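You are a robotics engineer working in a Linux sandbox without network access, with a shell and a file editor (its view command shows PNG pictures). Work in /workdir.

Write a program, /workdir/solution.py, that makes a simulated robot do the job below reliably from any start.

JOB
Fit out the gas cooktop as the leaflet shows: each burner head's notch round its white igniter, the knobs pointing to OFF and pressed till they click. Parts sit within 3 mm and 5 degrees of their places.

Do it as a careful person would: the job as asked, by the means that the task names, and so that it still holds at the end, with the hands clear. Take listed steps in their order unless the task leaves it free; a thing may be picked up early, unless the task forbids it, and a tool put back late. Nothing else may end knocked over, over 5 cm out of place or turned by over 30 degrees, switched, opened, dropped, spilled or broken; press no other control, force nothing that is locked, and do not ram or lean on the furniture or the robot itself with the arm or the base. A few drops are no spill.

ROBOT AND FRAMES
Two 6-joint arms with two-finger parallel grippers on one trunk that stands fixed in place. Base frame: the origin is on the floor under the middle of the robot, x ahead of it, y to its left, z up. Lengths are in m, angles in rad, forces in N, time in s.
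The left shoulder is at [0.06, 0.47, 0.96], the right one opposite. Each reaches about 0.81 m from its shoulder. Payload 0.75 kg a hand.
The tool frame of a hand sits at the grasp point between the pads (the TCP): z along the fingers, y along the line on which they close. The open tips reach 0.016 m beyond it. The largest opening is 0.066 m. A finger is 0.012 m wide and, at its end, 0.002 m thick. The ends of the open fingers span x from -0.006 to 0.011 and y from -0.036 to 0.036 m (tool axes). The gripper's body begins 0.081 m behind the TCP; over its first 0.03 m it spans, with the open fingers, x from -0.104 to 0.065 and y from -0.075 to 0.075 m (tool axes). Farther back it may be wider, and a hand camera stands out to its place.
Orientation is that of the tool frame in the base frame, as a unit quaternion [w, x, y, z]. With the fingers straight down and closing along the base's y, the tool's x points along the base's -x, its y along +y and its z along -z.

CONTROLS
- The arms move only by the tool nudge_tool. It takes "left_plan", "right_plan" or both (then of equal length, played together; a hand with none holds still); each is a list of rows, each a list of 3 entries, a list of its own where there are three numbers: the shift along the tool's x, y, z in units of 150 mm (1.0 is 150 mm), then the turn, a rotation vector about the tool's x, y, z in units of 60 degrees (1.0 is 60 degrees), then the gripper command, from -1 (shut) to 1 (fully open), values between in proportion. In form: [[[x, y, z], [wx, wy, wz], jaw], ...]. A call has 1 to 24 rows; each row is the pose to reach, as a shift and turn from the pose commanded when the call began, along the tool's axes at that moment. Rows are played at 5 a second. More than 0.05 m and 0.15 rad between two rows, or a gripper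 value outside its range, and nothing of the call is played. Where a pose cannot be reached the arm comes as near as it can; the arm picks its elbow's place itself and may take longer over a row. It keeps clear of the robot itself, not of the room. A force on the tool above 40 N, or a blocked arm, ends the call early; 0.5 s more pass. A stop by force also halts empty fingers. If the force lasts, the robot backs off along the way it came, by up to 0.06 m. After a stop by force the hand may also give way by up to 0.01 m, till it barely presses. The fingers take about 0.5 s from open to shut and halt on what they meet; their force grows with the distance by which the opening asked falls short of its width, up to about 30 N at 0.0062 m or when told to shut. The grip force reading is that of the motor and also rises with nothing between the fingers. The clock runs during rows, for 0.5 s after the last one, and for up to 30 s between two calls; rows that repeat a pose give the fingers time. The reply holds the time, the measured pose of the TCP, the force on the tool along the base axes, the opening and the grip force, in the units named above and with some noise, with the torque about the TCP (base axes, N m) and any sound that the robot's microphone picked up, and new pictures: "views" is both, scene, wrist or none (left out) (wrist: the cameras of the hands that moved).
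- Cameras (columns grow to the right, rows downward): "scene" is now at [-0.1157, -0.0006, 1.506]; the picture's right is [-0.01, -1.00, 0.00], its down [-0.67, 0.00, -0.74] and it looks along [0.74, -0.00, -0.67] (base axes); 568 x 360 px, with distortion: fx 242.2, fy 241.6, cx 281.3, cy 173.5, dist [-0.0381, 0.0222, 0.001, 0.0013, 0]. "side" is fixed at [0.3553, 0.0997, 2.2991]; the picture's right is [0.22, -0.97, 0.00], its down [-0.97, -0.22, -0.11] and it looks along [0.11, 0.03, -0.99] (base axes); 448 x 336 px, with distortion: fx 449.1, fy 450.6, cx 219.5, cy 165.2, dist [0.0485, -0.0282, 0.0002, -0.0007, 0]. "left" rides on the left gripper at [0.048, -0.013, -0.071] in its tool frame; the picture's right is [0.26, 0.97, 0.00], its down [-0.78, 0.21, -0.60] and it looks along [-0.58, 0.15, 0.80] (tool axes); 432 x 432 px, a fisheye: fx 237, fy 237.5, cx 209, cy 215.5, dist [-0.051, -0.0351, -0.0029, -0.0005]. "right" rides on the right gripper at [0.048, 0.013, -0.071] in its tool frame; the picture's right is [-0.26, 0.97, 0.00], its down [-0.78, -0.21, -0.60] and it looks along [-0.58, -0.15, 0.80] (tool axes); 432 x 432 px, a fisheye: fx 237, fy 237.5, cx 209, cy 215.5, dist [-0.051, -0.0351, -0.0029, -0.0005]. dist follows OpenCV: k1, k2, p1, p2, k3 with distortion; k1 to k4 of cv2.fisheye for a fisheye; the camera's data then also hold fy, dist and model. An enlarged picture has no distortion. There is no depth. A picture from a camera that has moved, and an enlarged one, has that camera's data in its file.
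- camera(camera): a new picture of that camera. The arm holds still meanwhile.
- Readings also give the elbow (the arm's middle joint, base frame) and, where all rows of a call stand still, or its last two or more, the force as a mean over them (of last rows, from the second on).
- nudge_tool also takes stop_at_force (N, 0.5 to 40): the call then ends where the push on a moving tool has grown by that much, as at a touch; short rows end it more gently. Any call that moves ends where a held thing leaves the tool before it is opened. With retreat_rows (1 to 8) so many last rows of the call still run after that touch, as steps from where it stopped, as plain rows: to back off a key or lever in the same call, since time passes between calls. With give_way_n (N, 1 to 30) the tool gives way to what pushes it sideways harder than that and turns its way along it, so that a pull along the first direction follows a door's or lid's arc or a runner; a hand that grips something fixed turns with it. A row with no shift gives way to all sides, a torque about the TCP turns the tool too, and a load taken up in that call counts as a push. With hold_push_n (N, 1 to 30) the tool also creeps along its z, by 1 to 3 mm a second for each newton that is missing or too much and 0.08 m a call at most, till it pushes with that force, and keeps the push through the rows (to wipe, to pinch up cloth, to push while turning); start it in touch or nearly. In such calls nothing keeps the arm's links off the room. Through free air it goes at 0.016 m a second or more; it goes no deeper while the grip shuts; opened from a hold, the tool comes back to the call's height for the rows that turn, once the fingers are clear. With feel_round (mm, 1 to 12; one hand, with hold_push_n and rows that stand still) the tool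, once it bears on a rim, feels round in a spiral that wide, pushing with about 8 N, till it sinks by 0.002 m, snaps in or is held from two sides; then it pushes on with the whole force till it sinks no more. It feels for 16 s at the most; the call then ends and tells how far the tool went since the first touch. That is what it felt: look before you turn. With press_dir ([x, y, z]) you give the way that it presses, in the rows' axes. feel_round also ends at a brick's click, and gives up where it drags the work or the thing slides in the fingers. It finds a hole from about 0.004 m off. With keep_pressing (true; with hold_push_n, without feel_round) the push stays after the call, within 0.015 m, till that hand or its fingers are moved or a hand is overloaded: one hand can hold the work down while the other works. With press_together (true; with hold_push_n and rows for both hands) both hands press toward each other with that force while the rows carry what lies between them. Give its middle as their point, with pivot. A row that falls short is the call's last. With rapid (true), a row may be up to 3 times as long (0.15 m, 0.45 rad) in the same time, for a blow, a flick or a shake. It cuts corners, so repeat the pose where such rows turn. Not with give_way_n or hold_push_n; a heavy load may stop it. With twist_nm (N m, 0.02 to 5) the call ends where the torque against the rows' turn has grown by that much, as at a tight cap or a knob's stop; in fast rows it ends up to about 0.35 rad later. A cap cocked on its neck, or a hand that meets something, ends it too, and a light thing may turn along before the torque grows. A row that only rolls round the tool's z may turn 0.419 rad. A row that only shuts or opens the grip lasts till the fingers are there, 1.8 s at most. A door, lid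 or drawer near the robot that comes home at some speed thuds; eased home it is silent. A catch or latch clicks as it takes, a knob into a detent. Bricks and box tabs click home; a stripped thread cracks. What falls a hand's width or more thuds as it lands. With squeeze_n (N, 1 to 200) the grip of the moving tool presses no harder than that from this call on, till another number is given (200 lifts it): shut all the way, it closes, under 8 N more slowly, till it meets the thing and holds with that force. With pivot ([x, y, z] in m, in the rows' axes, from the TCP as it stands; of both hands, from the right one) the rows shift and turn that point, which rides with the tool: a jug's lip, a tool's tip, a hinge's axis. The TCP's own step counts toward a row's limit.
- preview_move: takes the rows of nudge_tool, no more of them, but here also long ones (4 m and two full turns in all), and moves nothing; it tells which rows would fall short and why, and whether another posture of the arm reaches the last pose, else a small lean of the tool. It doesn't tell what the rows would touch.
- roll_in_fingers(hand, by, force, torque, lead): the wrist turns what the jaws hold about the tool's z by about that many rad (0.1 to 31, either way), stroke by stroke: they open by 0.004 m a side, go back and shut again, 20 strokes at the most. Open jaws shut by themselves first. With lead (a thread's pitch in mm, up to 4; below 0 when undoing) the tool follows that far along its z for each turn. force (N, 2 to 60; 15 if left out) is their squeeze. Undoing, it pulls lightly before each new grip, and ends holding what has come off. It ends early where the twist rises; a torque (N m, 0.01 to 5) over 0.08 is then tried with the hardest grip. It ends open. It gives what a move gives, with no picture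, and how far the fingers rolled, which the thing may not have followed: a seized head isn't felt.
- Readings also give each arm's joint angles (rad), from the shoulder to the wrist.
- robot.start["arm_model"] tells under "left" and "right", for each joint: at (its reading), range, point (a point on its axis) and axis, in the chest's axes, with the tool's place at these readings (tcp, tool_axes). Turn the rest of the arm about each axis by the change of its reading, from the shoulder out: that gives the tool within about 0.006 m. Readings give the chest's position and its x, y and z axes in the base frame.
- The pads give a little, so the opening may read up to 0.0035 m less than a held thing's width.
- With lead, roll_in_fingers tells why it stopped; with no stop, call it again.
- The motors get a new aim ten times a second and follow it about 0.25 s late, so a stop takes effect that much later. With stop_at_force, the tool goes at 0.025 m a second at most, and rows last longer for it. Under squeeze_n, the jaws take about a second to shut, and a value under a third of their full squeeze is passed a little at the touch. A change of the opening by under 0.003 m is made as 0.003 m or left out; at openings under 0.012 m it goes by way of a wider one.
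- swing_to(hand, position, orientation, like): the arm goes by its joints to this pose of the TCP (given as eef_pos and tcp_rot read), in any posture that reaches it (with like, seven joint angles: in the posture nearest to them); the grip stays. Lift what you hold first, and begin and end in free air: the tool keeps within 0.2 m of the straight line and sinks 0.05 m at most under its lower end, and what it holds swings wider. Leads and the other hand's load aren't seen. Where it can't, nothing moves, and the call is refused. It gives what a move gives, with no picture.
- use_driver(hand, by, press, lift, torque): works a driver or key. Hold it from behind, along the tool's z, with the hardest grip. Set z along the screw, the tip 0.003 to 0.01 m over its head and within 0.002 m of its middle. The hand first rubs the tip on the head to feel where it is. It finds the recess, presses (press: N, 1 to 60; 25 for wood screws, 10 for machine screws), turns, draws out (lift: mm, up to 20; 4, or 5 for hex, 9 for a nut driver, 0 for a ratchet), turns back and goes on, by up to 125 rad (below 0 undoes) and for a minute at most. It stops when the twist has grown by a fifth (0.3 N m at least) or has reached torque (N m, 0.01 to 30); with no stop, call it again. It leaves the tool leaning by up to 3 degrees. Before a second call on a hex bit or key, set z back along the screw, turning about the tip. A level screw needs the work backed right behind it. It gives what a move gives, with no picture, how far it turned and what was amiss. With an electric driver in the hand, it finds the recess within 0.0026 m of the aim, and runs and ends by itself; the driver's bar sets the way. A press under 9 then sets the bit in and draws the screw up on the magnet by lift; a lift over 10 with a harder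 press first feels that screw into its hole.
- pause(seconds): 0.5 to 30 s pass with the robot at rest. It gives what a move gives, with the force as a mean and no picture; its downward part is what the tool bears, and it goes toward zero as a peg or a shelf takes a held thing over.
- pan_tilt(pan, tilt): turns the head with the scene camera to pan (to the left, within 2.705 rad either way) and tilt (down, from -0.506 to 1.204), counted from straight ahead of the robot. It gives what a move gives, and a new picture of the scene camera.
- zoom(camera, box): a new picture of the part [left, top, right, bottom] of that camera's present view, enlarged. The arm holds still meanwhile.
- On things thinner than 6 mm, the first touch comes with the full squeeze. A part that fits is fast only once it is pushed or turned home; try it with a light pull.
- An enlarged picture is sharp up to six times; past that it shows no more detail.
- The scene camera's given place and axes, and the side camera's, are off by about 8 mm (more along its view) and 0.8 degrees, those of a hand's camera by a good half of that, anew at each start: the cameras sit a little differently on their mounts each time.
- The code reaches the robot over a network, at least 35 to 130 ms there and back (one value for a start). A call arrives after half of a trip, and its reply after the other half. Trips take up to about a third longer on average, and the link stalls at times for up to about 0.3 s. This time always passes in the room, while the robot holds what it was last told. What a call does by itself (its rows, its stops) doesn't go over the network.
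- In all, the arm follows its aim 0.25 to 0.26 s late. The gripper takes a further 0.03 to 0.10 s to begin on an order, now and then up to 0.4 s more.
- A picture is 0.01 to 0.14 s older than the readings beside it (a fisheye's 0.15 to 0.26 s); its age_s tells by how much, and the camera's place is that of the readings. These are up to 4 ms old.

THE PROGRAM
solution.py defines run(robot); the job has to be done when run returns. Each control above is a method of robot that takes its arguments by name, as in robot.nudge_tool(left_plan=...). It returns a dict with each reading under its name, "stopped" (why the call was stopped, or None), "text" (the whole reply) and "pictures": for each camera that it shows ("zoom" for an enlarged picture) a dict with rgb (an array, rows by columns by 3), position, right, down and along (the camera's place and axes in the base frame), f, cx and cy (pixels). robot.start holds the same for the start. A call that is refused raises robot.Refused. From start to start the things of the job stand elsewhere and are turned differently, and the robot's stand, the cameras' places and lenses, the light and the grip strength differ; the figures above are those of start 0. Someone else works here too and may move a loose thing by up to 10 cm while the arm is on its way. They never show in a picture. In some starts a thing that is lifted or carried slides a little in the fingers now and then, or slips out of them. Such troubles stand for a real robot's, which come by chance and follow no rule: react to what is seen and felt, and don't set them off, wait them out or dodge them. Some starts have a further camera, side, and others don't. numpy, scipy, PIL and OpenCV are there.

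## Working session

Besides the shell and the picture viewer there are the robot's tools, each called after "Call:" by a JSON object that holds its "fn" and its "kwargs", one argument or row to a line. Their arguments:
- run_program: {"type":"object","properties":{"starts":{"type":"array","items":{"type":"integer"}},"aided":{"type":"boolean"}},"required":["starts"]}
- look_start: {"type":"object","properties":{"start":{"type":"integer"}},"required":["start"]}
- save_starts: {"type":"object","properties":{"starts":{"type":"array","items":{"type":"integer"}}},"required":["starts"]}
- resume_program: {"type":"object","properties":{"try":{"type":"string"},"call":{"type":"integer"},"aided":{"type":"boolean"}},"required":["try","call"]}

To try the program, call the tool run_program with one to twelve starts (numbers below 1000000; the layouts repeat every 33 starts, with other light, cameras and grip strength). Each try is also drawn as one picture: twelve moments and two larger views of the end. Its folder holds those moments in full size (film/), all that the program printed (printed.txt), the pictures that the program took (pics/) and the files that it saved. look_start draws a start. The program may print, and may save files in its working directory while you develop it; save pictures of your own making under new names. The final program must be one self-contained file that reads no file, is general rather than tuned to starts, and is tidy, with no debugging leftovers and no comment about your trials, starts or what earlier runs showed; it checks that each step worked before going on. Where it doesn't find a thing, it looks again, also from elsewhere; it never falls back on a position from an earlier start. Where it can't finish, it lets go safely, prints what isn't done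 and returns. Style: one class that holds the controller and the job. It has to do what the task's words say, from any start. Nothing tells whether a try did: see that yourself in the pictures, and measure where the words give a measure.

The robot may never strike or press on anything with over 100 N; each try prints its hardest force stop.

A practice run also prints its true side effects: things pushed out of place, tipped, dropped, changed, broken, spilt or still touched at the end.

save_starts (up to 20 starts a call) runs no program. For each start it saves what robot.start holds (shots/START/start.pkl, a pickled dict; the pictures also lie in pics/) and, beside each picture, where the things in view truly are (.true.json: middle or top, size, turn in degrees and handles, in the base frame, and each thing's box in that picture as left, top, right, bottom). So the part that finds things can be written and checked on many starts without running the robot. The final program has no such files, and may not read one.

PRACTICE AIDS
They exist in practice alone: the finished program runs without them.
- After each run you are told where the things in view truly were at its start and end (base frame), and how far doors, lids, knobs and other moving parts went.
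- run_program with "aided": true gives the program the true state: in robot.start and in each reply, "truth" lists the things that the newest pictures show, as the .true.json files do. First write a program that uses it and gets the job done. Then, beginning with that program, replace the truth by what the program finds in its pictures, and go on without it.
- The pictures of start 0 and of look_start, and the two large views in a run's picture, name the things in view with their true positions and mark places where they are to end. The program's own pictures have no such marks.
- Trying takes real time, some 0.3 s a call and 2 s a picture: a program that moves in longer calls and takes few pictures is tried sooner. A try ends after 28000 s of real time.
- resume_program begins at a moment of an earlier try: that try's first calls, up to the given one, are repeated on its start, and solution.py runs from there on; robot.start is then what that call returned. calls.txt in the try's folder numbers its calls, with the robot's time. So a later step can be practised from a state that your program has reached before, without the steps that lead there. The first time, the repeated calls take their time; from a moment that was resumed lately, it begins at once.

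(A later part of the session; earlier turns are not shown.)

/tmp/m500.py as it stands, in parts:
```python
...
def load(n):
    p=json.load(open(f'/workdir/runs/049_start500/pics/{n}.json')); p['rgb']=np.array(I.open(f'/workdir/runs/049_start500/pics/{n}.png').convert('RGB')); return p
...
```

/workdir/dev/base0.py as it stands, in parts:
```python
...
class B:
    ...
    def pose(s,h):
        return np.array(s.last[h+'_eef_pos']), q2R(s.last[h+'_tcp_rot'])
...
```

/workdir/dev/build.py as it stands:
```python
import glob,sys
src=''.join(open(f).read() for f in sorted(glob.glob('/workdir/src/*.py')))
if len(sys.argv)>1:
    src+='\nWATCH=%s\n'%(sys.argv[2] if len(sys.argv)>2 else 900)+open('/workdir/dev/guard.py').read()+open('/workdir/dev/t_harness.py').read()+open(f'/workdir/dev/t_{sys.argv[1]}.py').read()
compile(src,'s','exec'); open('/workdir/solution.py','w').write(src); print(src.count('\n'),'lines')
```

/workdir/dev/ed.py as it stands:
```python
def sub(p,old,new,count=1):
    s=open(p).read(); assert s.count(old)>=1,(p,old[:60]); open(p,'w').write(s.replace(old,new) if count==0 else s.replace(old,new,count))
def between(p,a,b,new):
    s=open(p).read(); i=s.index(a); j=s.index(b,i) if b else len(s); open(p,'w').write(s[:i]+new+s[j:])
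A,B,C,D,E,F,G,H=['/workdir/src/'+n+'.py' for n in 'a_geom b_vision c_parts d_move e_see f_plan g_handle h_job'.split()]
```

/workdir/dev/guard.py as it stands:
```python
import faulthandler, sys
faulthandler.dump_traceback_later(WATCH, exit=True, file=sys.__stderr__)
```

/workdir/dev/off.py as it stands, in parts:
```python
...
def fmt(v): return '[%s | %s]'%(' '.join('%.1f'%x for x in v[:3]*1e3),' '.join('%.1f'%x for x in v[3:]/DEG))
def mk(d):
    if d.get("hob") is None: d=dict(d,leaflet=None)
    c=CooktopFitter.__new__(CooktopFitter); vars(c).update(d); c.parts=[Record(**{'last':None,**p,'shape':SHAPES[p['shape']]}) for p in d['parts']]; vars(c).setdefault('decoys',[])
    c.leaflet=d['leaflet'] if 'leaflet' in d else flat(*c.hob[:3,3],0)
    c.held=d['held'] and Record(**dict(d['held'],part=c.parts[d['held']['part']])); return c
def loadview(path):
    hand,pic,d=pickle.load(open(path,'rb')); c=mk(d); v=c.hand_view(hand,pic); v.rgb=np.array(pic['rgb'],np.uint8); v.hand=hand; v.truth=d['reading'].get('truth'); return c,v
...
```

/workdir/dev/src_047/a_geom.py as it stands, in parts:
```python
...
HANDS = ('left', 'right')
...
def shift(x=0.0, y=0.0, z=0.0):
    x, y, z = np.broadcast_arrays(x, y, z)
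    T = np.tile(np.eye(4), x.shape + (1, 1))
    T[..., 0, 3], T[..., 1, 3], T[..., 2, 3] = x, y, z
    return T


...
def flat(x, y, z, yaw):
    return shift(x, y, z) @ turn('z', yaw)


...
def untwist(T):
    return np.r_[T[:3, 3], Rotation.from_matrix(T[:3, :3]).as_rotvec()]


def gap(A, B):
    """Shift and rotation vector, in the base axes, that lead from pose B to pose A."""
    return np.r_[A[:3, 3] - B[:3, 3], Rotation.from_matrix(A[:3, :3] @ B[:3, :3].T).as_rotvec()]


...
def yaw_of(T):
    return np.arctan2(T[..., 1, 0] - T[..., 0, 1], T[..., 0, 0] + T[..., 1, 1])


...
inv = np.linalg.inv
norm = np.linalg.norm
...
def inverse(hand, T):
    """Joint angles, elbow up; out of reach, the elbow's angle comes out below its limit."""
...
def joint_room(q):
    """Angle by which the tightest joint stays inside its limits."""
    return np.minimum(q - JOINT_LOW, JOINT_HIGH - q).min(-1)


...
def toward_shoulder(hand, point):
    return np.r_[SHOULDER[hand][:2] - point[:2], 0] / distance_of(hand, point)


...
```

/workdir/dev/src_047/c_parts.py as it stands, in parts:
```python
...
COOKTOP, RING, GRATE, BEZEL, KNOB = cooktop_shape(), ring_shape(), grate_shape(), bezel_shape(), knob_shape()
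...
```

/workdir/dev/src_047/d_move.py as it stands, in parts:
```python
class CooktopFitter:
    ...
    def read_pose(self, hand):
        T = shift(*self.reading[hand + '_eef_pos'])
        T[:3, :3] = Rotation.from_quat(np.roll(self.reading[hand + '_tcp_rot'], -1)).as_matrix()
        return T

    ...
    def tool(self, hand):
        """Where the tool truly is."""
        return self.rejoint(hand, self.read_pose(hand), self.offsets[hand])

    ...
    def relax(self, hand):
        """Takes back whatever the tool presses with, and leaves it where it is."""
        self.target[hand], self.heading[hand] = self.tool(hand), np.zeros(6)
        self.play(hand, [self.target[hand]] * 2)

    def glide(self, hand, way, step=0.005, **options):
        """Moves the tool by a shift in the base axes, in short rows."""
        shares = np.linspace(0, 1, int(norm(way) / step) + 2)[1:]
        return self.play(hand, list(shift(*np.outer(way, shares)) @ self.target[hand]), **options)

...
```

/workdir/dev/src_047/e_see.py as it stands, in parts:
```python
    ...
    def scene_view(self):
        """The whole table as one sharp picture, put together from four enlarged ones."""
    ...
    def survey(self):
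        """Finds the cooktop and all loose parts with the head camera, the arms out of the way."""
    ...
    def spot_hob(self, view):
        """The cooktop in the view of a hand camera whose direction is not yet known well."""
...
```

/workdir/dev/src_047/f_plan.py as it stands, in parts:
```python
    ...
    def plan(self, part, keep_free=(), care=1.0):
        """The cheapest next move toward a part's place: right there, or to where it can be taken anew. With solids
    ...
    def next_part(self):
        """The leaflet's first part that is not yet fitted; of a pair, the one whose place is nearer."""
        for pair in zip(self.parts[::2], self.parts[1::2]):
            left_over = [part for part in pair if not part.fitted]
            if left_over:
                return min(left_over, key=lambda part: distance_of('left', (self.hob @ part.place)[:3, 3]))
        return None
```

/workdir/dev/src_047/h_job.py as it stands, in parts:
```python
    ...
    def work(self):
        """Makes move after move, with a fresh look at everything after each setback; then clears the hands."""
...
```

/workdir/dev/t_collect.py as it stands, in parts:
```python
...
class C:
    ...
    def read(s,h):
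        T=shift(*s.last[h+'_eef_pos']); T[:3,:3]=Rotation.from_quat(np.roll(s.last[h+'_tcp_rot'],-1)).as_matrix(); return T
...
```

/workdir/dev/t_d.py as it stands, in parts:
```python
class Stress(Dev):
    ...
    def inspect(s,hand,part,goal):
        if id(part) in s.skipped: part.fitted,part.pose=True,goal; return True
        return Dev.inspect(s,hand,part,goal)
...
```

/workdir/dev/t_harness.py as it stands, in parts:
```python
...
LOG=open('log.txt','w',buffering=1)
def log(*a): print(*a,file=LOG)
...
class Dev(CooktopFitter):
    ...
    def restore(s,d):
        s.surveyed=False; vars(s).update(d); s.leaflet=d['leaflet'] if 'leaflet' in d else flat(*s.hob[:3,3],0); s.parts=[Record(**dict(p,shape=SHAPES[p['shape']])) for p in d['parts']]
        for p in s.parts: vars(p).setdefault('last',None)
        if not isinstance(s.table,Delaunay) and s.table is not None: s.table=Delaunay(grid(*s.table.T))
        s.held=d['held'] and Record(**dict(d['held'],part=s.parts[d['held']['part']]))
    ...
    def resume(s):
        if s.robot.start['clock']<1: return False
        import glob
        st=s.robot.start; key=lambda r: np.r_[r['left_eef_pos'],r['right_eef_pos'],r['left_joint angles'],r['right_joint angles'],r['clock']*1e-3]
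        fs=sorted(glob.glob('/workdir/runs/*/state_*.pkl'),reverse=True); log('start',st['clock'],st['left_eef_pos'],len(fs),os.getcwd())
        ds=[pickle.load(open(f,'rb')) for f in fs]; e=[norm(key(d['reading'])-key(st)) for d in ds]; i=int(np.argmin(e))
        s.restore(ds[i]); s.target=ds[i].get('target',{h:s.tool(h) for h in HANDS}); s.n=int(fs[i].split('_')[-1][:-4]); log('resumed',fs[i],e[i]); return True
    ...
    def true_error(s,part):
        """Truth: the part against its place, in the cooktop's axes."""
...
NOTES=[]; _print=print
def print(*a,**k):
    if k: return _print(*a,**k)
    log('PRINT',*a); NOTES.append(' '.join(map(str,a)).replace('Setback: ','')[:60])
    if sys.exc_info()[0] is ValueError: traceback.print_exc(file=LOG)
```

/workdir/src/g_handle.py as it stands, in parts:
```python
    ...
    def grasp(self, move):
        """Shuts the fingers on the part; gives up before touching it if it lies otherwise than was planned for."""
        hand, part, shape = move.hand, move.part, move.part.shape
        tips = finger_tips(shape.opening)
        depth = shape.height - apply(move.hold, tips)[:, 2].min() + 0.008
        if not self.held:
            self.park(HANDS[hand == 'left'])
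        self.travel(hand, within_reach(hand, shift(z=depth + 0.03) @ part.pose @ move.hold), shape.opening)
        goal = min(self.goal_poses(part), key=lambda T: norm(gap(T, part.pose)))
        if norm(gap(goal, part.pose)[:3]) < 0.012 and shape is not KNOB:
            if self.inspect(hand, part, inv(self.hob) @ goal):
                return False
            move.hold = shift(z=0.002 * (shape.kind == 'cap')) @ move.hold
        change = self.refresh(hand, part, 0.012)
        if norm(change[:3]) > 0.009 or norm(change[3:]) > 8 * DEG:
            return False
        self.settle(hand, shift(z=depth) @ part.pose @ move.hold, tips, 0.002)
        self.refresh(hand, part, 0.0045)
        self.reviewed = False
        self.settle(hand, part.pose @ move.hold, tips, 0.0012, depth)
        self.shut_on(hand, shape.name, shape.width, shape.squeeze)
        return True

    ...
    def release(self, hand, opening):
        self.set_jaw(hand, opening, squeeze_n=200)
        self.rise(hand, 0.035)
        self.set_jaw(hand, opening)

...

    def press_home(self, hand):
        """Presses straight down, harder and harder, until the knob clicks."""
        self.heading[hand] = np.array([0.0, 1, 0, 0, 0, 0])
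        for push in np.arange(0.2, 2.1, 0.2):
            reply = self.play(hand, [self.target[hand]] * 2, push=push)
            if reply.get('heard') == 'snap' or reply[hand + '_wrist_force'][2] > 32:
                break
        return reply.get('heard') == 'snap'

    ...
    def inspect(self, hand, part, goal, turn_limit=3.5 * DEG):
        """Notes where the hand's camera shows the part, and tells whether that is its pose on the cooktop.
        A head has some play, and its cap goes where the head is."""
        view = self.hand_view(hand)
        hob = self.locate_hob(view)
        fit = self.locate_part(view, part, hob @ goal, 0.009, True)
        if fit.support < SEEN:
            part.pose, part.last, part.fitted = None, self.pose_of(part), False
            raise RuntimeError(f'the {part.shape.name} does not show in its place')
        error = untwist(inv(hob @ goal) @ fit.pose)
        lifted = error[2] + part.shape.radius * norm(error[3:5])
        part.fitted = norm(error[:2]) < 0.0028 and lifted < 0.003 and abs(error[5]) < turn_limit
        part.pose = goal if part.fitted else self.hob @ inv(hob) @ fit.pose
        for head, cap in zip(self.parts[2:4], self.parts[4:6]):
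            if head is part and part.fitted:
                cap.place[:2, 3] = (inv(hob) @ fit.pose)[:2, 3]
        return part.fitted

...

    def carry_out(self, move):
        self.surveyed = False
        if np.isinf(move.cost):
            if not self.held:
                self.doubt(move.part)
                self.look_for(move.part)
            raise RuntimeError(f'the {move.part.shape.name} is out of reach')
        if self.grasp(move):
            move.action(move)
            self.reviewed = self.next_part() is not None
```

```bash
cd /workdir; cp dev/solution_049.py solution.py; awk '/PLAN/{p=/cap/} p' runs/050_start500/log.txt | cut -c1-170 | head -90; wc -l /tmp/p1.txt; sort -t'D' -k2 -n /tmp/p1.txt | tail -30
```

```text
PLAN 4 large burner cap left lean 17 cost 2.7 seat [432.5 300.3 739.4] [646.7 247.2 809.7]
226  part large burner cap [0.5 2.1 -0.2 | -0.0 0.0 -0.0] sup 0.85 75
227    miss [ 0.2 -0.8  1. ] F [1.5, -0.1, 3.5]
228  part large burner cap [0.2 -0.0 -0.3 | -0.0 -0.1 -0.0] sup 0.62 54
229    miss [-0.9  0.3  0.7] F [-0.8, 1.7, 3.3]
232  held [-0.2 0.2 -0.1 | -0.9 -0.6 1.1] sup 0.64 46 tilt 2.0 op 0.0594
232 LIFTED grip vs plan [-0.1 0.2 0.5 | -1.1 -0.5 1.0]
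234  held [0.2 0.2 0.2 | 0.9 -0.4 -1.0] sup 0.59 43 tilt 1.5 op 0.0594
234  hob [0.0 0.0 0.0 | 0.0 0.0 0.0] sup 0.39 9
235    miss [-1.4  0.7 -3.1] F [3.5, -0.4, 1.0]
236  held [0.2 0.3 -0.2 | 0.3 1.3 -0.4] sup 0.55 41 tilt 1.6 op 0.0594
236  hob [0.0 0.0 0.0 | 0.0 0.0 0.0] sup 0.36 8
237    miss [-1.3  0.3 -4.7] F [3.8, -1.0, 0.6]
238    miss [ 0.8  0.3 -1.3] F [2.7, -0.1, 2.9]
239    miss [ 0.   0.4 -0.2] F [1.6, 0.3, 1.6]
240  lower [0.0 0.4 9.8 | 0.2 0.1 -0.1] -> [1.9 -0.7 4.6 | -0.3 -0.4 -0.0] F [5.3, -1.0, 6.0]
240 INSERT large burner cap True [1.2 1.6 4.6 | 0.3 -0.4 -0.0] TRUE (-1.4 -2.6 6.0 tilt 1 yaw 0)
241  relax [5.3, -1.0, 6.0] -> [5.4, -2.5, -1.7] [0.6 -0.5 1.4 | -0.1 -0.1 0.0]
245  hob [1.5 2.2 0.0 | -0.2 0.1 -0.3] sup 0.95 74
245  part large burner cap [0.9 -0.2 -0.0 | -0.0 0.2 -0.0] sup 0.77 68
245 INSPECT large burner cap ok [0.5 0.8 -0.0 | -0.2 0.0 -0.0] TRUE (0.2 -0.3 -0.0 tilt 0 yaw 0)
=== MARK 245  t 425.9 cpu 52
PLAN 5 small burner cap right lean 45 cost 8.5 seat [ 506.  -200.3  739.3] [599.2  19.7 809.7]
250  part small burner cap [1.0 1.2 0.4 | 0.1 0.1 0.0] sup 0.75 69
251    miss [-0.4 -1.7 -0.8] F [-10.7, -2.9, 4.8]
252  part small burner cap [0.2 -1.5 0.8 | 0.2 0.1 0.0] sup 0.72 66
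253    miss [-0.5 -2.   0.9] F [-11.5, -3.0, 4.2]
254    miss [-0.8 -1.3 -0.2] F [-11.2, -2.6, 5.3]
255    miss [-0.4 -0.5 -0.9] F [-11.5, -2.4, 4.4]
258  held [-0.3 -0.1 -0.6 | 0.0 0.1 -0.0] sup 0.77 41 tilt 0.4 op 0.0491
258 LIFTED grip vs plan [-1.6 -0.1 -1.3 | -0.1 0.1 -0.0]
260  held [0.4 -0.2 -0.4 | 0.2 0.9 -0.7] sup 0.64 33 tilt 1.5 op 0.0491
260  hob [-0.4 0.0 0.5 | 0.0 0.1 0.2] sup 0.94 123
261    miss [-1.7 -1.1 -6.2] F [1.2, 1.7, 2.0]
262    miss [-1.3 -1.5 -3.6] F [0.5, 1.8, 3.2]
263  held [0.2 -0.0 -0.4 | 0.1 0.2 -0.5] sup 0.70 36 tilt 0.6 op 0.0491
263  hob [-0.5 0.2 0.4 | 0.1 0.1 0.2] sup 0.95 119
264    miss [-0.5 -2.1 -5.3] F [-4.9, -3.5, 3.5]
265    miss [-0.2 -1.2 -3. ] F [2.1, 2.9, 2.5]
266    miss [-0.1 -2.7 -4.8] F [-3.4, -1.6, 1.6]
267    miss [-1.4 -0.5  0. ] F [2.0, 2.2, 3.3]
268    miss [-1.6  1.  -2.4] F [-15.4, -11.5, 2.3]
269    miss [-0.6  1.2 -1.3] F [-0.6, -0.7, 2.5]
270    miss [-0.1 -1.6 -0.7] F [4.2, 4.3, 2.8]
271    miss [-0.2 -1.7 -3.5] F [-7.2, -6.4, 2.8]
272    miss [-0.5  0.6  1.5] F [2.6, 3.2, 3.4]
273  lower [-0.5 0.6 11.5 | 0.4 0.2 0.0] -> [1.5 2.0 7.1 | 1.0 -0.5 -0.1] F [-4.6, -2.2, 6.0]
273 INSERT small burner cap False [-0.9 2.4 7.1 | 1.0 0.6 -0.1] TRUE (-0.3 3.1 6.0 tilt 3 yaw 0)
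274  relax [-4.6, -2.2, 6.0] -> [7.8, 7.5, -1.0] [0.1 -0.0 0.2 | 0.0 0.0 0.2]
277  held [0.2 -0.5 -0.5 | 0.2 -0.2 -0.7] sup 0.76 39 tilt 1.1 op 0.0491
277  hob [0.4 0.0 0.9 | 0.0 0.1 -0.2] sup 0.96 127
278    miss [ 0.4 -2.4 -7.1] F [-1.1, 1.2, 2.5]
279    miss [ 0.4 -1.4 -0.1] F [2.5, 3.3, 3.3]
280  held [0.2 0.6 -0.1 | -0.2 0.3 0.7] sup 0.74 37 tilt 0.8 op 0.0491
280  hob [-0.0 -0.1 0.4 | -0.0 0.1 0.0] sup 0.97 119
281    miss [ 0.7 -2.8 -1.8] F [2.6, 3.5, 3.1]
282    miss [-1.2  0.2 -2.6] F [-0.7, 1.1, 4.3]
283    miss [-1.8 -0.8 -2.6] F [-6.1, -3.5, 2.8]
284    miss [-0.3 -1.9 -4.1] F [2.4, 2.7, 3.4]
285    miss [-0.8 -1.4 -2.2] F [0.0, 1.0, 2.3]
286    miss [ 0.5  1.3 -0.9] F [3.0, 2.5, 2.1]
287    miss [-0.2 -0.3 -0.9] F [2.3, 3.3, 2.8]
288  lower [-1.3 -1.3 9.1 | -0.1 0.1 0.1] -> [0.7 -1.5 4.8 | 0.3 -0.3 -0.0] F [-10.7, -6.5, 7.1]
288 INSERT small burner cap True [1.7 -0.3 4.8 | 0.4 0.1 -0.0] TRUE (0.3 0.2 3.0 tilt 1 yaw 0)
289  relax [-10.7, -6.5, 7.1] -> [-11.3, -7.7, 1.0] [-0.1 0.0 0.1 | -0.0 -0.2 0.2]
293  hob [0.0 -0.1 0.7 | -0.1 0.0 -0.0] sup 0.98 173
293  part small burner cap [1.8 -0.9 -0.3 | 0.1 0.0 -0.0] sup 0.85 78
293 INSPECT small burner cap ok [1.7 1.0 -0.3 | 0.0 0.1 0.0] TRUE (0.5 -0.8 -0.0 tilt 0 yaw 0)
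=== MARK 293  t 501.9 cpu 53
172 /tmp/p1.txt
040_start10/l 467 small grate el 50 [2.6 -0.5 0.1 | -0.1 0.1 0.0] 0.89 [-1.6 1.7 5.1 | -0 0.90 D 0.01 (2.5 -0.4 -0.0 tilt 0 yaw 0)
040_start6/lo 246 large - el 69 [-0.4 0.0 0.0 | 0.0 -0.1 0.0] 0.78 [-2.7 -0.2 5.4 | 0 0.78 D 0.01 (-0.0 -0.5 -0.0 tilt 0 yaw 0)
040_start8/lo 293 large - el 70 [1.5 -0.5 0.0 | -0.0 -0.0 0.0] 0.67 [-0.8 -0.5 5.5 | - 0.68 D 0.01 (1.8 -0.5 -0.0 tilt 0 yaw 0)
042_start37/l 162 small - el 64 [0.3 0.6 0.5 | -0.0 0.1 0.0] 0.68 [3.1 0.5 5.6 | -0. 0.69 D 0.01 (-0.4 0.7 -0.0 tilt 0 yaw 0)
042_start39/l 145 large - el 71 [-1.5 0.3 0.1 | -0.0 -0.0 0.0] 0.78 [-3.5 0.3 5.4 | 0. 0.79 D 0.01 (-1.1 -0.3 -0.0 tilt 0 yaw 0)
042_start82/l 313 large - el 44 [0.8 -0.9 0.5 | -0.0 -0.0 0.0] 0.71 [4.6 -5.6 5.6 | 0. 0.71 D 0.01 (-0.7 -1.0 -0.0 tilt 0 yaw 0)
044_start21/l 285 small - el 70 [0.1 0.2 -0.2 | -0.0 -0.0 -0.0] 0.78 [1.7 -1.3 5.2 | -0 0.80 D 0.01 None
044_start22/l 261 small grate el 52 [1.8 0.3 -0.0 | -0.1 0.1 -0.0] 0.86 [-2.4 1.7 5.0 | 0. 0.87 D 0.01 None
045_start58/l 451 small grate el 55 [2.2 0.4 0.0 | -0.0 0.1 -0.0] 0.84 [-1.7 1.0 5.1 | -0 0.85 D 0.01 (3.4 0.4 -0.0 tilt 0 yaw 0)
047_start170/ 255 small - el 39 [-1.2 -2.9 0.9 | 0.1 0.1 0.0] 0.79 [-4.1 -6.5 4.1 | 0 0.80 D 0.01 (-0.2 -1.7 -0.0 tilt 0 yaw 0)
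042_start82/l 295 large - el 44 [1.0 -1.1 0.6 | -0.0 0.1 0.0] 0.70 [4.7 -5.5 5.6 | 0. 0.72 D 0.02 (-0.7 -1.0 -0.0 tilt 0 yaw 0)
042_start82/l 299 small - el 64 [0.2 0.6 0.4 | 0.0 0.0 0.0] 0.61 [2.7 -0.9 5.8 | -0 0.63 D 0.02 (0.5 1.2 -0.0 tilt 0 yaw 0)
044_start20/l 277 small - el 51 [0.5 -0.5 -0.2 | -0.1 0.1 -0.0] 0.80 [-4.5 1.4 5.3 | -0 0.82 D 0.02 None
046_start70/l 253 small - el 69 [-0.6 0.5 -0.2 | 0.0 -0.0 -0.0] 0.66 [2.0 -0.8 5.6 | -0 0.67 D 0.02 (-2.0 0.3 -0.0 tilt 0 yaw 0)
047_start153/ 470 small - el 72 [-1.1 -0.1 -0.3 | -0.0 0.0 -0.0] 0.68 [0.3 -1.5 5.2 | -0 0.70 D 0.02 (-2.4 1.2 -0.0 tilt 0 yaw 0)
047_start181/ 409 small - el 69 [0.0 0.1 -0.2 | 0.0 -0.0 -0.0] 0.69 [1.8 -1.6 5.3 | -0 0.70 D 0.02 (-1.7 0.4 -0.0 tilt 0 yaw 0)
044_start23/l 270 small grate el 51 [1.2 0.4 -0.2 | -0.0 0.1 -0.0] 0.88 [-3.0 2.3 4.9 | 0. 0.91 D 0.03 None
045_start87/l 361 small - el 69 [-0.1 -0.2 -0.1 | 0.0 0.0 0.0] 0.58 [1.8 0.6 5.5 | 0.0 0.61 D 0.03 (-2.0 1.7 -0.0 tilt 0 yaw 0)
042_start82/l 334 large - el 54 [-0.5 -0.7 0.3 | 0.1 0.1 0.0] 0.68 [2.6 -5.1 5.9 | 0. 0.72 D 0.04 (-1.1 -0.5 -0.0 tilt 0 yaw 0)
045_start45/l 257 small grate el 55 [2.4 0.4 -0.0 | 0.0 0.0 -0.0] 0.81 [-1.2 1.9 5.0 | -0 0.85 D 0.04 (3.2 0.9 -0.0 tilt 0 yaw 0)
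046_start103/ 260 small - el 69 [0.1 -0.1 0.1 | 0.0 0.0 0.0] 0.70 [1.3 -0.1 5.5 | -0 0.74 D 0.04 (-0.8 1.3 -0.0 tilt 0 yaw 0)
046_start137/ 335 small grate el 50 [1.6 -0.6 0.0 | -0.0 0.1 -0.0] 0.80 [-3.0 0.4 5.1 | 0. 0.84 D 0.04 (1.6 -1.4 -0.0 tilt 0 yaw 0)
040_start2/lo 404 small - el 56 [0.1 -0.4 -0.2 | 0.1 0.1 -0.0] 0.79 [-3.4 1.7 5.1 | 0. 0.84 D 0.05 (-1.3 -0.5 -0.0 tilt 0 yaw 0)
047_start182/ 290 small - el 51 [-0.7 0.4 0.3 | -0.0 0.0 -0.0] 0.78 [-4.9 1.7 5.0 | 0. 0.83 D 0.05 (-0.9 0.0 -0.0 tilt 0 yaw 0)
041_start15/l 176 large - el 66 [-0.2 -0.8 0.1 | -0.0 -0.0 0.0] 0.61 [-3.4 -0.9 5.5 | - 0.67 D 0.06 (-1.3 -1.1 -0.0 tilt 0 yaw 0)
046_start70/l 251 large - el 64 [-1.3 -1.3 0.1 | 0.1 0.1 0.0] 0.78 [1.2 -2.5 5.5 | -0 0.84 D 0.06 (-2.6 -0.8 -0.0 tilt 0 yaw 0)
040_start2/lo 245 large - el 68 [0.7 -0.3 0.1 | -0.0 -0.0 0.0] 0.69 [-1.6 -0.0 5.4 | - 0.76 D 0.07 (0.7 -0.6 -0.0 tilt 0 yaw 0)
045_start87/l 315 large - el 51 [0.0 -0.0 0.0 | 0.0 -0.1 -0.0] 0.72 [3.4 -4.1 5.4 | -0 0.82 D 0.10 (0.7 -0.9 -0.0 tilt 0 yaw 0)
045_start87/l 359 large - el 49 [-0.6 -0.1 0.1 | 0.1 -0.1 -0.0] 0.75 [1.4 -5.3 5.8 | -0 0.86 D 0.11 (-0.2 -0.7 -0.0 tilt 0 yaw 0)
045_start87/l 249 large - el 46 [0.3 -0.3 0.0 | 0.0 -0.2 -0.0] 0.67 [4.4 -4.7 5.3 | -0 0.80 D 0.13 (-0.3 0.2 -0.0 tilt 0 yaw 0)
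```

```bash
cd /workdir; cp -r src dev/src_049; cat dev/t_b.py dev/t_d.py; python3 - <<'EOF'
exec(open('/workdir/dev/ed.py').read())
sub(G,"""        if norm(gap(goal, part.pose)[:3]) < 0.012 and shape is not KNOB:
            if self.inspect(hand, part, inv(self.hob) @ goal):
                return False
            move.hold = shift(z=0.002 * (shape.kind == 'cap')) @ move.hold
""","""        off = gap(goal, part.pose)[:3]
        if norm(off) < 0.012 + 0.006 * (shape.kind == 'cap') and shape is not KNOB:
            if not (shape.kind == 'cap' and norm(off[:2]) > 0.005) and self.inspect(hand, part, inv(self.hob) @ goal):
                return False
            if shape.kind == 'cap':
                move.hold, move.action = shift(z=0.002) @ move.hold, self.centre_cap
""")
sub(G,'''    def press_home(self, hand):
''','''    def centre_cap(self, move):
        """Slides a cap on its head to the middle, where it drops in; lifted, it might bring the head along."""
        hand, part = move.hand, move.part
        self.glide(hand, gap(move.target, part.pose)[:3] * [1, 1, 0], 0.001)
        self.relax(hand)
        self.release(hand, part.shape.opening)
        self.inspect(hand, part, inv(self.hob) @ move.target)

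    def press_home(self, hand):
''')
sub(G,'''        A head has some play, and its cap goes where the head is."""
''','''        A head has some play, and its cap goes where the head is; a cap far off its middle can only lie on top."""
''')
sub(G,"""        lifted = error[2] + part.shape.radius * norm(error[3:5])
""","""        lifted = error[2] + part.shape.radius * norm(error[3:5])
        if part.shape.kind == 'cap' and norm(error[:2]) > 0.005:
            ray = (view.pose - fit.pose)[:3, 3]
            fit.pose = flat(*fit.pose[:3, 3] + ray * (part.shape.depth - error[2]) / ray[2], yaw_of(fit.pose))
""")
sub(G,"""    def carry_out(self, move):
        self.surveyed = False
""",'''    def carry_out(self, move):
        """Makes a move. A review is due before the grates cover the caps, and at the end."""
        self.surveyed = False
''')
sub(G,"""            self.reviewed = self.next_part() is not None
""","""            coming = self.next_part()
            self.reviewed = coming is not None and not (move.part.shape.kind == 'cap' and coming.shape is GRATE)
""")
EOF
```

```text
def run(robot):
    s=Dev(robot)
    try:
        s.skip=s.resume() and not s.held; s.reviewed=not s.held; s.work()
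        s.scene_view(); log('END',[s.true_error(p) for p in s.parts])
    except Exception as e: traceback.print_exc(file=LOG); NOTES.append('EXC '+repr(e)[:80])
    _print(NOTES)
class Stress(Dev):
    rng=None; dropping=False; drops=0; skipped=()
    def carry(s,target):
        if s.rng is None: s.rng=np.random.default_rng(int(abs(s.hob_home[0,3])*1e6)+SEED)
        s.dropping=s.drops<DROPS and s.rng.random()<CHANCE
        Dev.carry(s,target)
    def play(s,hand,poses,opening=None,**o):
        if not s.dropping: return Dev.play(s,hand,poses,opening,**o)
        s.dropping=False; s.drops+=1; k=int(s.rng.integers(3,len(poses))); part=s.held.part
        Dev.play(s,hand,poses[:k]); T=s.load_pose()
        Dev.play(s,hand,poses[k:k+2],min(s.opening(hand)+0.004,MAX_OPENING),squeeze_n=200); s.call('pause',seconds=1.0)
        s.dropped=part; log(s.n,'DROP',part.shape.name,k,len(poses),T[:3,3]*1e3); raise RuntimeError('dev drop %d'%s.drops)
    dropped=None
    def still_holding(s):
        r=Dev.still_holding(s); log(s.n,'STILL',r,s.opening(s.held.hand)); return r
    def survey(s):
        Dev.survey(s); p=s.dropped; s.dropped=None
        if p is not None:
            ts=[t for t in s.truth if p.shape.name in t['name'] and not (p.shape.name=='knob' and 'bezel' in t['name'])]
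            log(s.n,'LANDED',[(t['centre'],t['tilt']) for t in ts])
            if any(t['tilt']>60 or t['centre'][2]<0.7 for t in ts):
                for q in s.parts:
                    if q is p or (p.shape.brass and q.shape.name==p.shape.name.replace('head','cap')):
                        q.fitted,q.pose=True,q.place; s.skipped+=(id(q),); log('SKIPPED',q.shape.name)
    def inspect(s,hand,part,goal):
        if id(part) in s.skipped: part.fitted,part.pose=True,goal; return True
        return Dev.inspect(s,hand,part,goal)
SEED,DROPS,CHANCE=1,5,0.3
def run(robot):
    s=Stress(robot)
    try:
        s.work()
        s.scene_view(); log('END',[s.true_error(p) for p in s.parts])
    except Exception as e: traceback.print_exc(file=LOG); NOTES.append('EXC '+repr(e)[:80])
    _print(NOTES)
```

```bash
cd /workdir; python3 - <<'EOF'
exec(open('/workdir/dev/ed.py').read())
sub(G,"move.hold, move.action = shift(z=0.002) @ move.hold, self.centre_cap","move.hold, move.action, move.target = shift(z=0.002) @ move.hold, self.centre_cap, goal")
EOF
cat > dev/t_f.py <<'EOF'
class Perch(Dev):
    done=(); rng=np.random.default_rng(int(time.time()))
    def insert(s,goal,aside):
        part=s.held.part
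        if part.shape.kind!='cap' or id(part) in s.done: return Dev.insert(s,goal,aside)
        s.done+=(id(part),); h=s.held.hand; a=s.rng.uniform(0,6.28); d=s.rng.uniform(.0045,.009)
        off=0.008*toward_shoulder(h,s.tool(h)[:3,3]) if h=='right' else d*np.r_[np.cos(a),np.sin(a),0]
        log('PERCH',off*1e3); Dev.insert(s,inv(s.hob)@shift(*off[:2],0.005)@s.hob@goal,0); s.cheat=h=='right'; return True
    cheat=False
    def inspect(s,hand,part,goal,*a):
        r=Dev.inspect(s,hand,part,goal,*a)
        if s.cheat: s.cheat=False; part.fitted,part.pose=True,goal; return True
        return r
    def advance(s):
        if s.next_part().shape is GRATE and s.reviewed and s.done: return False
        return Dev.advance(s)
def run(robot):
    s=Perch(robot)
    try:
        s.skip=s.resume() and not s.held; s.reviewed=True; s.work()
        s.scene_view(); log('END',[s.true_error(p) for p in s.parts[:6]])
    except Exception as e: traceback.print_exc(file=LOG); NOTES.append('EXC '+repr(e)[:80])
    _print(NOTES)
EOF
python3 dev/build.py f 6000; for r in 050_start500 046_start137 046_start54 046_start120; do echo $r; grep -B1 "PLAN . .* cap" runs/$r/log.txt | cut -c1-110; done
```

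```text
1929 lines
050_start500
=== MARK 223  t 393.7 cpu 51
PLAN 4 large burner cap left lean 17 cost 2.7 seat [432.5 300.3 739.4] [646.7 247.2 809.7]
--
=== MARK 245  t 425.9 cpu 52
PLAN 5 small burner cap right lean 45 cost 8.5 seat [ 506.  -200.3  739.3] [599.2  19.7 809.7]
046_start137
=== MARK 199  t 353.0 cpu 44
PLAN 4 large burner cap left lean 17 cost 2.8 seat [432.6 300.9 739.2] [647.3 248.5 809.3]
--
=== MARK 224  t 390.1 cpu 45
PLAN 5 small burner cap right lean 45 cost 8.4 seat [ 506.4 -200.4  739. ] [598.6  19.3 809.3]
046_start54
PLAN tow [606.3 213.9 786.7] [-62.5  29.3   0. ]
PLAN 4 large burner cap left lean 0 cost 4.0 put_down [402.4 276.9 740.3] [490.  570.  740.7]
--
=== MARK 231  t 401.6 cpu 46
PLAN 5 small burner cap left lean 9 cost 1.5 seat [416.8  59.  740.4] [550.3 241.5 810.7]
--
=== MARK 256  t 442.2 cpu 47
PLAN 4 large burner cap left lean 35 cost 5.8 seat [490.  570.  740.7] [587.5   8.7 810.7]
046_start120
PLAN tow [607.  215.6 787.5] [-62.6  29.1   0. ]
PLAN 4 large burner cap left lean 0 cost 4.0 put_down [403.2 278.  741.1] [490.  570.  741.5]
--
=== MARK 185  t 321.1 cpu 45
PLAN 5 small burner cap left lean 9 cost 1.5 seat [417.1  60.6 741.2] [545.4 243.5 811.5]
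--
=== MARK 209  t 358.0 cpu 45
PLAN 4 large burner cap left lean 35 cost 5.6 seat [490.  570.  741.5] [584.5   9.7 811.5]
```

Call:
{"fn": "resume_program", "kwargs": {
  "try": "050_start500",
  "call": 223,
  "aided": true
}}

```text
start 500: the program ran to its end; ended at 495 s after 62 calls; force stops 0; side effects: none; picture: runs/051_start500/film.png
truly, at the start (base frame, m): gas cooktop middle [0.645, 0.111, 0.777], turned -93.0 degrees; drip ring middle [0.45, 0.546, 0.747], turned -96.0 degrees; large burner head middle [0.406, -0.096, 0.752], turned 14.0 degrees; large burner cap middle [0.436, 0.298, 0.747], turned -85.0 degrees; burner grate middle [0.662, 0.58, 0.765], turned -43.0 degrees; knob bezel middle [0.445, 0.4, 0.744], turned -121.0 degrees; drip ring middle [0.489, -0.351, 0.747], turned -30.0 degrees; small burner head middle [0.572, 0.414, 0.752], turned -85.0 degrees; small burner cap middle [0.509, -0.203, 0.747], turned -69.0 degrees; burner grate middle [0.747, -0.295, 0.765], turned -93.0 degrees; knob bezel middle [0.414, -0.191, 0.744], turned -86.0 degrees; control knob middle [0.406, 0.022, 0.752], turned 57.0 degrees; control knob middle [0.423, 0.114, 0.752], turned 95.0 degrees
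truly, at the end (base frame, m): gas cooktop middle [0.601, 0.137, 0.777], turned -102.0 degrees; drip ring middle [0.654, 0.246, 0.793], turned 149.0 degrees; large burner head middle [0.653, 0.246, 0.804], turned -103.0 degrees; large burner cap middle [0.652, 0.246, 0.817], turned -158.0 degrees; burner grate middle [0.662, 0.58, 0.765], turned -43.0 degrees; knob bezel middle [0.445, 0.4, 0.744], turned -121.0 degrees; drip ring middle [0.604, 0.017, 0.793], turned 74.0 degrees; small burner head middle [0.603, 0.016, 0.804], turned -103.0 degrees; small burner cap middle [0.603, 0.016, 0.817], turned -125.0 degrees; burner grate middle [0.747, -0.295, 0.765], turned -93.0 degrees; knob bezel middle [0.414, -0.191, 0.744], turned -86.0 degrees; control knob middle [0.406, 0.022, 0.752], turned 57.0 degrees; control knob middle [0.423, 0.114, 0.752], turned 95.0 degrees
['Not fitted: grate, grate, bezel, bezel, knob, knob']
```

```bash
cd /workdir; d=$(ls -d runs/051*); grep -v "miss\| hob \| held \|relax" $d/log.txt | cut -c1-170
```

```text
start 393.8 [0.6051, 0.0265, 0.8692] 1617 /workdir/runs/051_start500
resumed /workdir/runs/050_start500/state_223.pkl 0.000479583152331277
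PLAN 4 large burner cap left lean 17 cost 2.7 seat [432.5 300.3 739.4] [646.7 247.2 809.7]
226  part large burner cap [0.7 2.1 -0.3 | 0.0 0.0 0.0] sup 0.81 71
228  part large burner cap [-0.4 0.2 -0.5 | -0.0 -0.0 -0.0] sup 0.62 54
232 LIFTED grip vs plan [-0.1 0.2 0.7 | -1.0 -0.5 0.9]
PERCH [7.7 1.  0. ]
239  lower [0.0 -0.5 8.4 | -0.2 0.3 0.2] -> [0.5 -0.1 0.4 | 0.0 -0.0 0.2] F [2.4, -1.2, 2.6]
239 INSERT large burner cap True [0.2 0.4 0.4 | 0.0 0.0 0.2] TRUE (5.3 -0.2 6.0 tilt 1 yaw 0)
244  part large burner cap [0.1 0.4 0.0 | -0.0 0.1 -0.0] sup 0.68 59
244 INSPECT large burner cap ok [-0.3 0.3 0.0 | -0.1 0.0 -0.0] TRUE (0.2 -0.3 -0.0 tilt 0 yaw 0)
=== MARK 244  t 427.4 cpu 6
PLAN 5 small burner cap right lean 45 cost 8.5 seat [ 506.  -200.3  739.3] [599.7  19.  809.7]
249  part small burner cap [0.8 1.1 0.2 | 0.0 0.1 0.0] sup 0.74 67
251  part small burner cap [-0.5 1.0 -0.1 | 0.2 -0.2 0.0] sup 0.75 68
257 LIFTED grip vs plan [-1.0 -0.5 -0.4 | -0.2 -0.9 0.5]
PERCH [-5.9 -5.4  0. ]
266  lower [0.5 -0.1 10.1 | -0.1 0.1 0.1] -> [1.6 0.6 1.5 | 0.2 -0.2 0.1] F [1.6, 2.2, 4.7]
266 INSERT small burner cap True [0.3 1.6 1.5 | 0.3 0.1 0.1] TRUE (-6.3 -7.3 6.0 tilt 0 yaw 0)
271  part small burner cap [1.3 -0.9 -0.2 | -0.0 0.1 0.0] sup 0.89 81
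271 INSPECT small burner cap ok [1.4 0.6 -0.2 | -0.1 0.0 0.0] TRUE (-0.5 -1.0 -0.0 tilt 0 yaw 0)
=== MARK 271  t 472.2 cpu 7
276  part large burner cap [0.2 0.2 0.1 | -0.1 0.1 -0.0] sup 0.71 62
276 INSPECT large burner cap ok [-0.1 0.2 0.1 | -0.1 -0.1 -0.0] TRUE (0.2 -0.3 -0.0 tilt 0 yaw 0)
278  part small burner cap [2.2 -0.6 -0.4 | -0.1 -0.0 -0.0] sup 0.71 65
278 INSPECT small burner cap ok [1.7 1.5 -0.4 | -0.0 -0.1 -0.0] TRUE (-0.5 -1.0 -0.0 tilt 0 yaw 0)
=== MARK 278  t 489.3 cpu 7
PRINT Not fitted: grate, grate, bezel, bezel, knob, knob
END ['(1.2 -0.4 0.0 tilt 0 yaw 0)', '(-0.1 1.2 0.0 tilt 0 yaw 0)', '(0.2 -0.6 0.0 tilt 0 yaw -1)', '(-0.9 0.1 0.0 tilt 0 yaw -1)', '(0.2 -0.3 -0.0 tilt 0 yaw 0)', '(-0.5 
```

```bash
cd /workdir; for d in runs/046* runs/047* runs/048* runs/049* runs/050* runs/051*; do echo "$d $(stat -c %y $d/solution.py | cut -c12-19) $(ls -tr --time-style=+%T -l $d/pics | sed -n '2p;$p' | awk '{printf "%s ",$6}') $(stat -c %y $d/film.png | cut -c12-19) $(wc -l < $d/calls.txt)"; done; uptime; ps aux --sort=-%cpu | head -5 | cut -c1-150
```

```text
runs/046_start103 06:49:43 00:00:00 00:00:00  00:00:00 493
runs/046_start120 06:49:43 00:00:00 00:00:00  00:00:00 628
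runs/046_start137 06:49:43 00:00:00 00:00:00  00:00:00 558
runs/046_start148 06:50:09 00:00:00 00:00:00  00:00:00 759
runs/046_start54 06:50:11 00:00:00 00:00:00  00:00:00 670
runs/046_start70 06:49:42 00:00:00 00:00:00  00:00:00 492
runs/047_start153 07:30:38 00:00:00 00:00:00  00:00:00 704
runs/047_start170 07:30:38 00:00:00 00:00:00  00:00:00 583
runs/047_start181 07:30:38 00:00:00 00:00:00  00:00:00 919
runs/047_start182 07:30:38 00:00:00 00:00:00  00:00:00 584
runs/048_start26 08:29:33 00:00:00 00:00:00  00:00:00 424
runs/048_start27 08:29:38 00:00:00 00:00:00  00:00:00 485
runs/048_start28 08:29:37 00:00:00 00:00:00  00:00:00 415
runs/048_start29 08:29:37 00:00:00 00:00:00  00:00:00 486
runs/049_start30 08:53:04 00:00:00 00:00:00  00:00:00 401
runs/049_start300 08:53:04 00:00:00 00:00:00  00:00:00 469
runs/049_start31 08:53:33 00:00:00 00:00:00  00:00:00 455
runs/049_start32 08:53:04 00:00:00 00:00:00  00:00:00 463
runs/049_start400 08:53:04 00:00:00 00:00:00  00:00:00 638
runs/049_start500 08:53:33 00:00:00 00:00:00  00:00:00 469
runs/050_start500 09:29:44 00:00:00 00:00:00  00:00:00 616
runs/051_start500 10:09:08 00:00:00 00:00:00  00:00:00 285
 10:21:21 up 22:33,  0 users,  load average: 0.06, 0.08, 0.09
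USER       PID %CPU %MEM    VSZ   RSS TTY      STAT START   TIME COMMAND
agent    13480  7.1  0.0   5912  3204 ?        S    10:21   0:00 bash /dev/fd/3
root         1  0.4  0.3  67268 14652 ?        S<Ll Dec26   5:51 /process_api --firecracker-init --addr 0.0.0.0:2024 --max-ws-buffer-size 32768 --bloc
root     12521  0.3  0.0      0     0 ?        I    08:29   0:24 [kdamond.0]
```

```bash
cd /workdir; cat > dev/t_g.py <<'EOF'
class Again(Dev):
    def advance(s):
        if s.next_part().shape is GRATE and s.reviewed: return False
        return Dev.advance(s)
def run(robot):
    s=Again(robot)
    try:
        s.restore(pickle.load(open('/workdir/runs/050_start500/state_293.pkl','rb'))); s.reading=robot.start; s.n=257
        s.command={h:s.read_pose(h) for h in HANDS}; s.target={h:s.tool(h) for h in HANDS}; s.parked=dict(left=True,right=False)
        s.command['left']=pickle.load(open('/workdir/runs/050_start500/state_293.pkl','rb'))['command']['left']
        s.parked['left']=False; s.reviewed=False; s.work()
        s.scene_view(); log('END',[s.true_error(p) for p in s.parts[:6]])
    except Exception as e: traceback.print_exc(file=LOG); NOTES.append('EXC '+repr(e)[:80])
    import resource; _print(NOTES,resource.getrusage(0).ru_maxrss//1024,'MB')
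EOF
python3 dev/build.py g 6000; ls -d runs/0* | cut -c6-8 | uniq -c | sort -n | tail -3; free -m
```

```text
1920 lines
      6 045
      6 046
      6 049
               total        used        free      shared  buff/cache   available
Mem:            3984         409        3433          13         412        3575
Swap:              0           0           0
```

Call:
{"fn": "resume_program", "kwargs": {
  "try": "049_start500",
  "call": 257,
  "aided": true
}}

```text
start 500: the program ran to its end; ended at 523 s after 50 calls; force stops 1, the hardest at 40 N; side effects: none; picture: runs/052_start500/film.png
truly, at the start (base frame, m): gas cooktop middle [0.645, 0.111, 0.777], turned -93.0 degrees; drip ring middle [0.45, 0.546, 0.747], turned -96.0 degrees; large burner head middle [0.406, -0.096, 0.752], turned 14.0 degrees; large burner cap middle [0.436, 0.298, 0.747], turned -85.0 degrees; burner grate middle [0.662, 0.58, 0.765], turned -43.0 degrees; knob bezel middle [0.445, 0.4, 0.744], turned -121.0 degrees; drip ring middle [0.489, -0.351, 0.747], turned -30.0 degrees; small burner head middle [0.572, 0.414, 0.752], turned -85.0 degrees; small burner cap middle [0.509, -0.203, 0.747], turned -69.0 degrees; burner grate middle [0.747, -0.295, 0.765], turned -93.0 degrees; knob bezel middle [0.414, -0.191, 0.744], turned -86.0 degrees; control knob middle [0.406, 0.022, 0.752], turned 57.0 degrees; control knob middle [0.423, 0.114, 0.752], turned 95.0 degrees
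truly, at the end (base frame, m): gas cooktop middle [0.601, 0.137, 0.777], turned -102.0 degrees; drip ring middle [0.654, 0.245, 0.793], turned 146.0 degrees; large burner head middle [0.653, 0.246, 0.804], turned -103.0 degrees; large burner cap middle [0.653, 0.246, 0.817], turned -174.0 degrees; burner grate middle [0.662, 0.58, 0.765], turned -43.0 degrees; knob bezel middle [0.445, 0.4, 0.744], turned -121.0 degrees; drip ring middle [0.601, 0.015, 0.793], turned 65.0 degrees; small burner head middle [0.603, 0.016, 0.804], turned -103.0 degrees; small burner cap middle [0.603, 0.016, 0.817], turned -134.0 degrees; burner grate middle [0.747, -0.295, 0.765], turned -93.0 degrees; knob bezel middle [0.414, -0.191, 0.744], turned -86.0 degrees; control knob middle [0.406, 0.022, 0.752], turned 57.0 degrees; control knob middle [0.423, 0.114, 0.752], turned 95.0 degrees
['stopped in row 8 (left hand): the force on the tool passed i', 'Not fitted: grate, grate, bezel, bezel, knob, knob'] 159 MB
```

```bash
cd /workdir; d=$(ls -d runs/052*); grep -v " hob \| held " $d/log.txt | cut -c1-190
```

```text
265 SURVEY [1.1 -0.2 0.0 | 0.0 0.0 -0.1] missing []
=== MARK 265 over t 462.4 cpu 1
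268  part large burner cap [0.9 0.6 0.0 | -0.1 0.1 -0.0] sup 0.72 64
268 INSPECT large burner cap ok [-0.3 1.0 0.0 | -0.2 -0.1 -0.0] TRUE (1.1 -0.1 -0.0 tilt 0 yaw 0)
270  part small burner cap [-0.8 -9.7 1.1 | -0.2 -0.0 0.0] sup 0.78 72
270 INSPECT small burner cap BAD [7.7 -5.9 1.1 | -0.1 -0.2 0.0] TRUE (-7.0 -8.5 6.0 tilt 0 yaw 0)
272  part small burner cap [-4.7 -0.6 3.7 | -16.5 1.2 -0.6] sup 0.62 44
272 INSPECT small burner cap BAD [-2.0 -4.4 3.7 | -9.9 -13.2 -0.7] TRUE (-7.0 -8.5 6.0 tilt 0 yaw 0)
=== MARK 272  t 475.7 cpu 2
PLAN 5 small burner cap left lean 30 cost 11.4 put_down [594.2  18.6 813.4] [450.  560.  739.7]
274  part small burner cap [0.1 -7.2 0.5 | 0.0 0.2 -0.0] sup 0.63 57
274 INSPECT small burner cap BAD [6.1 -3.8 0.4 | -0.2 0.1 -0.0] TRUE (-7.0 -8.5 6.0 tilt 0 yaw 0)
275  part small burner cap [-0.5 0.3 0.0 | -0.1 0.1 -0.0] sup 0.86 78
276 STOP stopped in row 8 (left hand): the force on the tool passed its limit at 40 N (the readings are from after the stop); the commanded pose is now the measured one
276 TEXT stops so far: 1, the hardest at 40 N / stopped in row 8 (left hand): the force on the tool passed its limit at 40 N (the readings are from after the stop); the commanded pose is now
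PRINT Setback: stopped in row 8 (left hand): the force on the tool passed its limit at 40 N (the readings are from after the stop); the commanded pose is now the measured one
277 TEXT stops so far: 1, the hardest at 40 N
278 TEXT stops so far: 1, the hardest at 40 N
279 TEXT stops so far: 1, the hardest at 40 N
283 SURVEY [1.0 0.5 0.0 | 0.0 0.0 0.1] missing []
=== MARK 283 over t 488.8 cpu 4
PLAN 5 small burner cap left lean 40 cost 6.2 seat [594.   12.5 815.7] [600.1  19.7 809.7]
284 TEXT stops so far: 1, the hardest at 40 N
285 TEXT stops so far: 1, the hardest at 40 N
286  part small burner cap [-2.9 -2.1 -0.2 | -0.1 -0.0 -0.0] sup 0.77 70
287 TEXT stops so far: 1, the hardest at 40 N
287    miss [ 1.4  0.4 -0.6] F [3.0, -1.2, 3.4]
288  part small burner cap [-0.8 -0.7 0.6 | -0.2 -0.4 0.0] sup 0.57 51
289 TEXT stops so far: 1, the hardest at 40 N
289    miss [-1.1  0.2 -3.3] F [-1.1, 1.8, 3.3]
290 TEXT stops so far: 1, the hardest at 40 N
291 TEXT stops so far: 1, the hardest at 40 N
292 TEXT stops so far: 1, the hardest at 40 N
292  relax [-16.2, 10.4, 0.9] -> [0.3, 0.3, -0.5] [0.1 -0.2 0.4 | 0.0 0.1 0.0]
293 TEXT stops so far: 1, the hardest at 40 N
294 TEXT stops so far: 1, the hardest at 40 N
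295 TEXT stops so far: 1, the hardest at 40 N
296  part small burner cap [-0.4 -0.3 0.6 | -0.1 -0.1 0.0] sup 0.65 59
296 INSPECT small burner cap ok [0.1 -0.5 0.6 | 0.0 -0.1 0.0] TRUE (-0.5 -1.0 -0.0 tilt 0 yaw 0)
=== MARK 296  t 510.6 cpu 5
297 TEXT stops so far: 1, the hardest at 40 N
298  part large burner cap [0.9 0.3 0.1 | -0.1 0.1 -0.0] sup 0.67 59
298 INSPECT large burner cap ok [-0.0 1.0 0.1 | -0.1 -0.1 -0.0] TRUE (1.1 -0.1 -0.0 tilt 0 yaw 0)
299 TEXT stops so far: 1, the hardest at 40 N
300  part small burner cap [-0.4 -0.0 0.6 | -0.0 -0.0 0.0] sup 0.69 63
300 INSPECT small burner cap ok [-0.2 -0.3 0.6 | -0.0 -0.0 0.0] TRUE (-0.5 -1.0 -0.0 tilt 0 yaw 0)
=== MARK 300  t 517.0 cpu 5
301 TEXT stops so far: 1, the hardest at 40 N
302 TEXT stops so far: 1, the hardest at 40 N
303 TEXT stops so far: 1, the hardest at 40 N
PRINT Not fitted: grate, grate, bezel, bezel, knob, knob
END ['(1.4 -1.3 0.0 tilt 0 yaw 0)', '(-2.6 -1.3 0.0 tilt 0 yaw 0)', '(0.2 -0.6 0.0 tilt 0 yaw -1)', '(-0.9 0.1 0.0 tilt 0 yaw -1)', '(1.1 -0.1 -0.0 tilt 0 yaw 0)', '(-0.5 -1.0 -0.0 tilt 0 ya
```

```bash
cd /workdir; cat > /tmp/r52.py <<'EOF'
exec(open('/workdir/dev/off.py').read())
import resource
c=mk(pickle.load(open('/workdir/runs/052_start500/state_272.pkl','rb'))); p=c.parts[5]; m=c.plan(p)
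print('planned', joint_room(inverse(m.hand,p.pose@m.hold)), fmt(untwist(p.pose)))
c2=mk(pickle.load(open('/workdir/runs/052_start500/state_283.pkl','rb'))); T=c2.parts[5].pose
print('after', [inverse(m.hand,shift(z=z)@T@m.hold) for z in (0,0.015,0.025)], joint_room(inverse(m.hand,T@m.hold)), fmt(untwist(T)))
print(resource.getrusage(0).ru_maxrss//1024)
f=sorted(glob.glob('/workdir/runs/050_start500/scene_*.pkl'),key=lambda f:int(f.split('_')[-1][:-4]))[0]
v,d=pickle.load(open(f,'rb')); c=mk(d); c.scene_view=lambda:v; c.survey(); print(resource.getrusage(0).ru_maxrss//1024)
c,v=loadview(sorted(glob.glob('/workdir/runs/050_start500/view_2*.pkl'))[3]); c.spot_hob(v); c.plan(c.parts[7]); print(resource.getrusage(0).ru_maxrss//1024)
EOF
timeout 100 python3 /tmp/r52.py
```

```text
planned 0.08745181752138542 [594.2 18.6 813.4 | -15.7 -7.2 -57.7]
after [array([-0.82,  1.29,  0.2 ,  0.4 ,  1.31, -0.9 ]), array([-0.82,  1.27,  0.2 ,  0.4 ,  1.34, -0.89]), array([-0.82,  1.26,  0.2 ,  0.4 ,  1.35, -0.88])] -0.2239 [594.0 12.5 815.7 | 0.0 0.0 -57.5]
129
317
317
```

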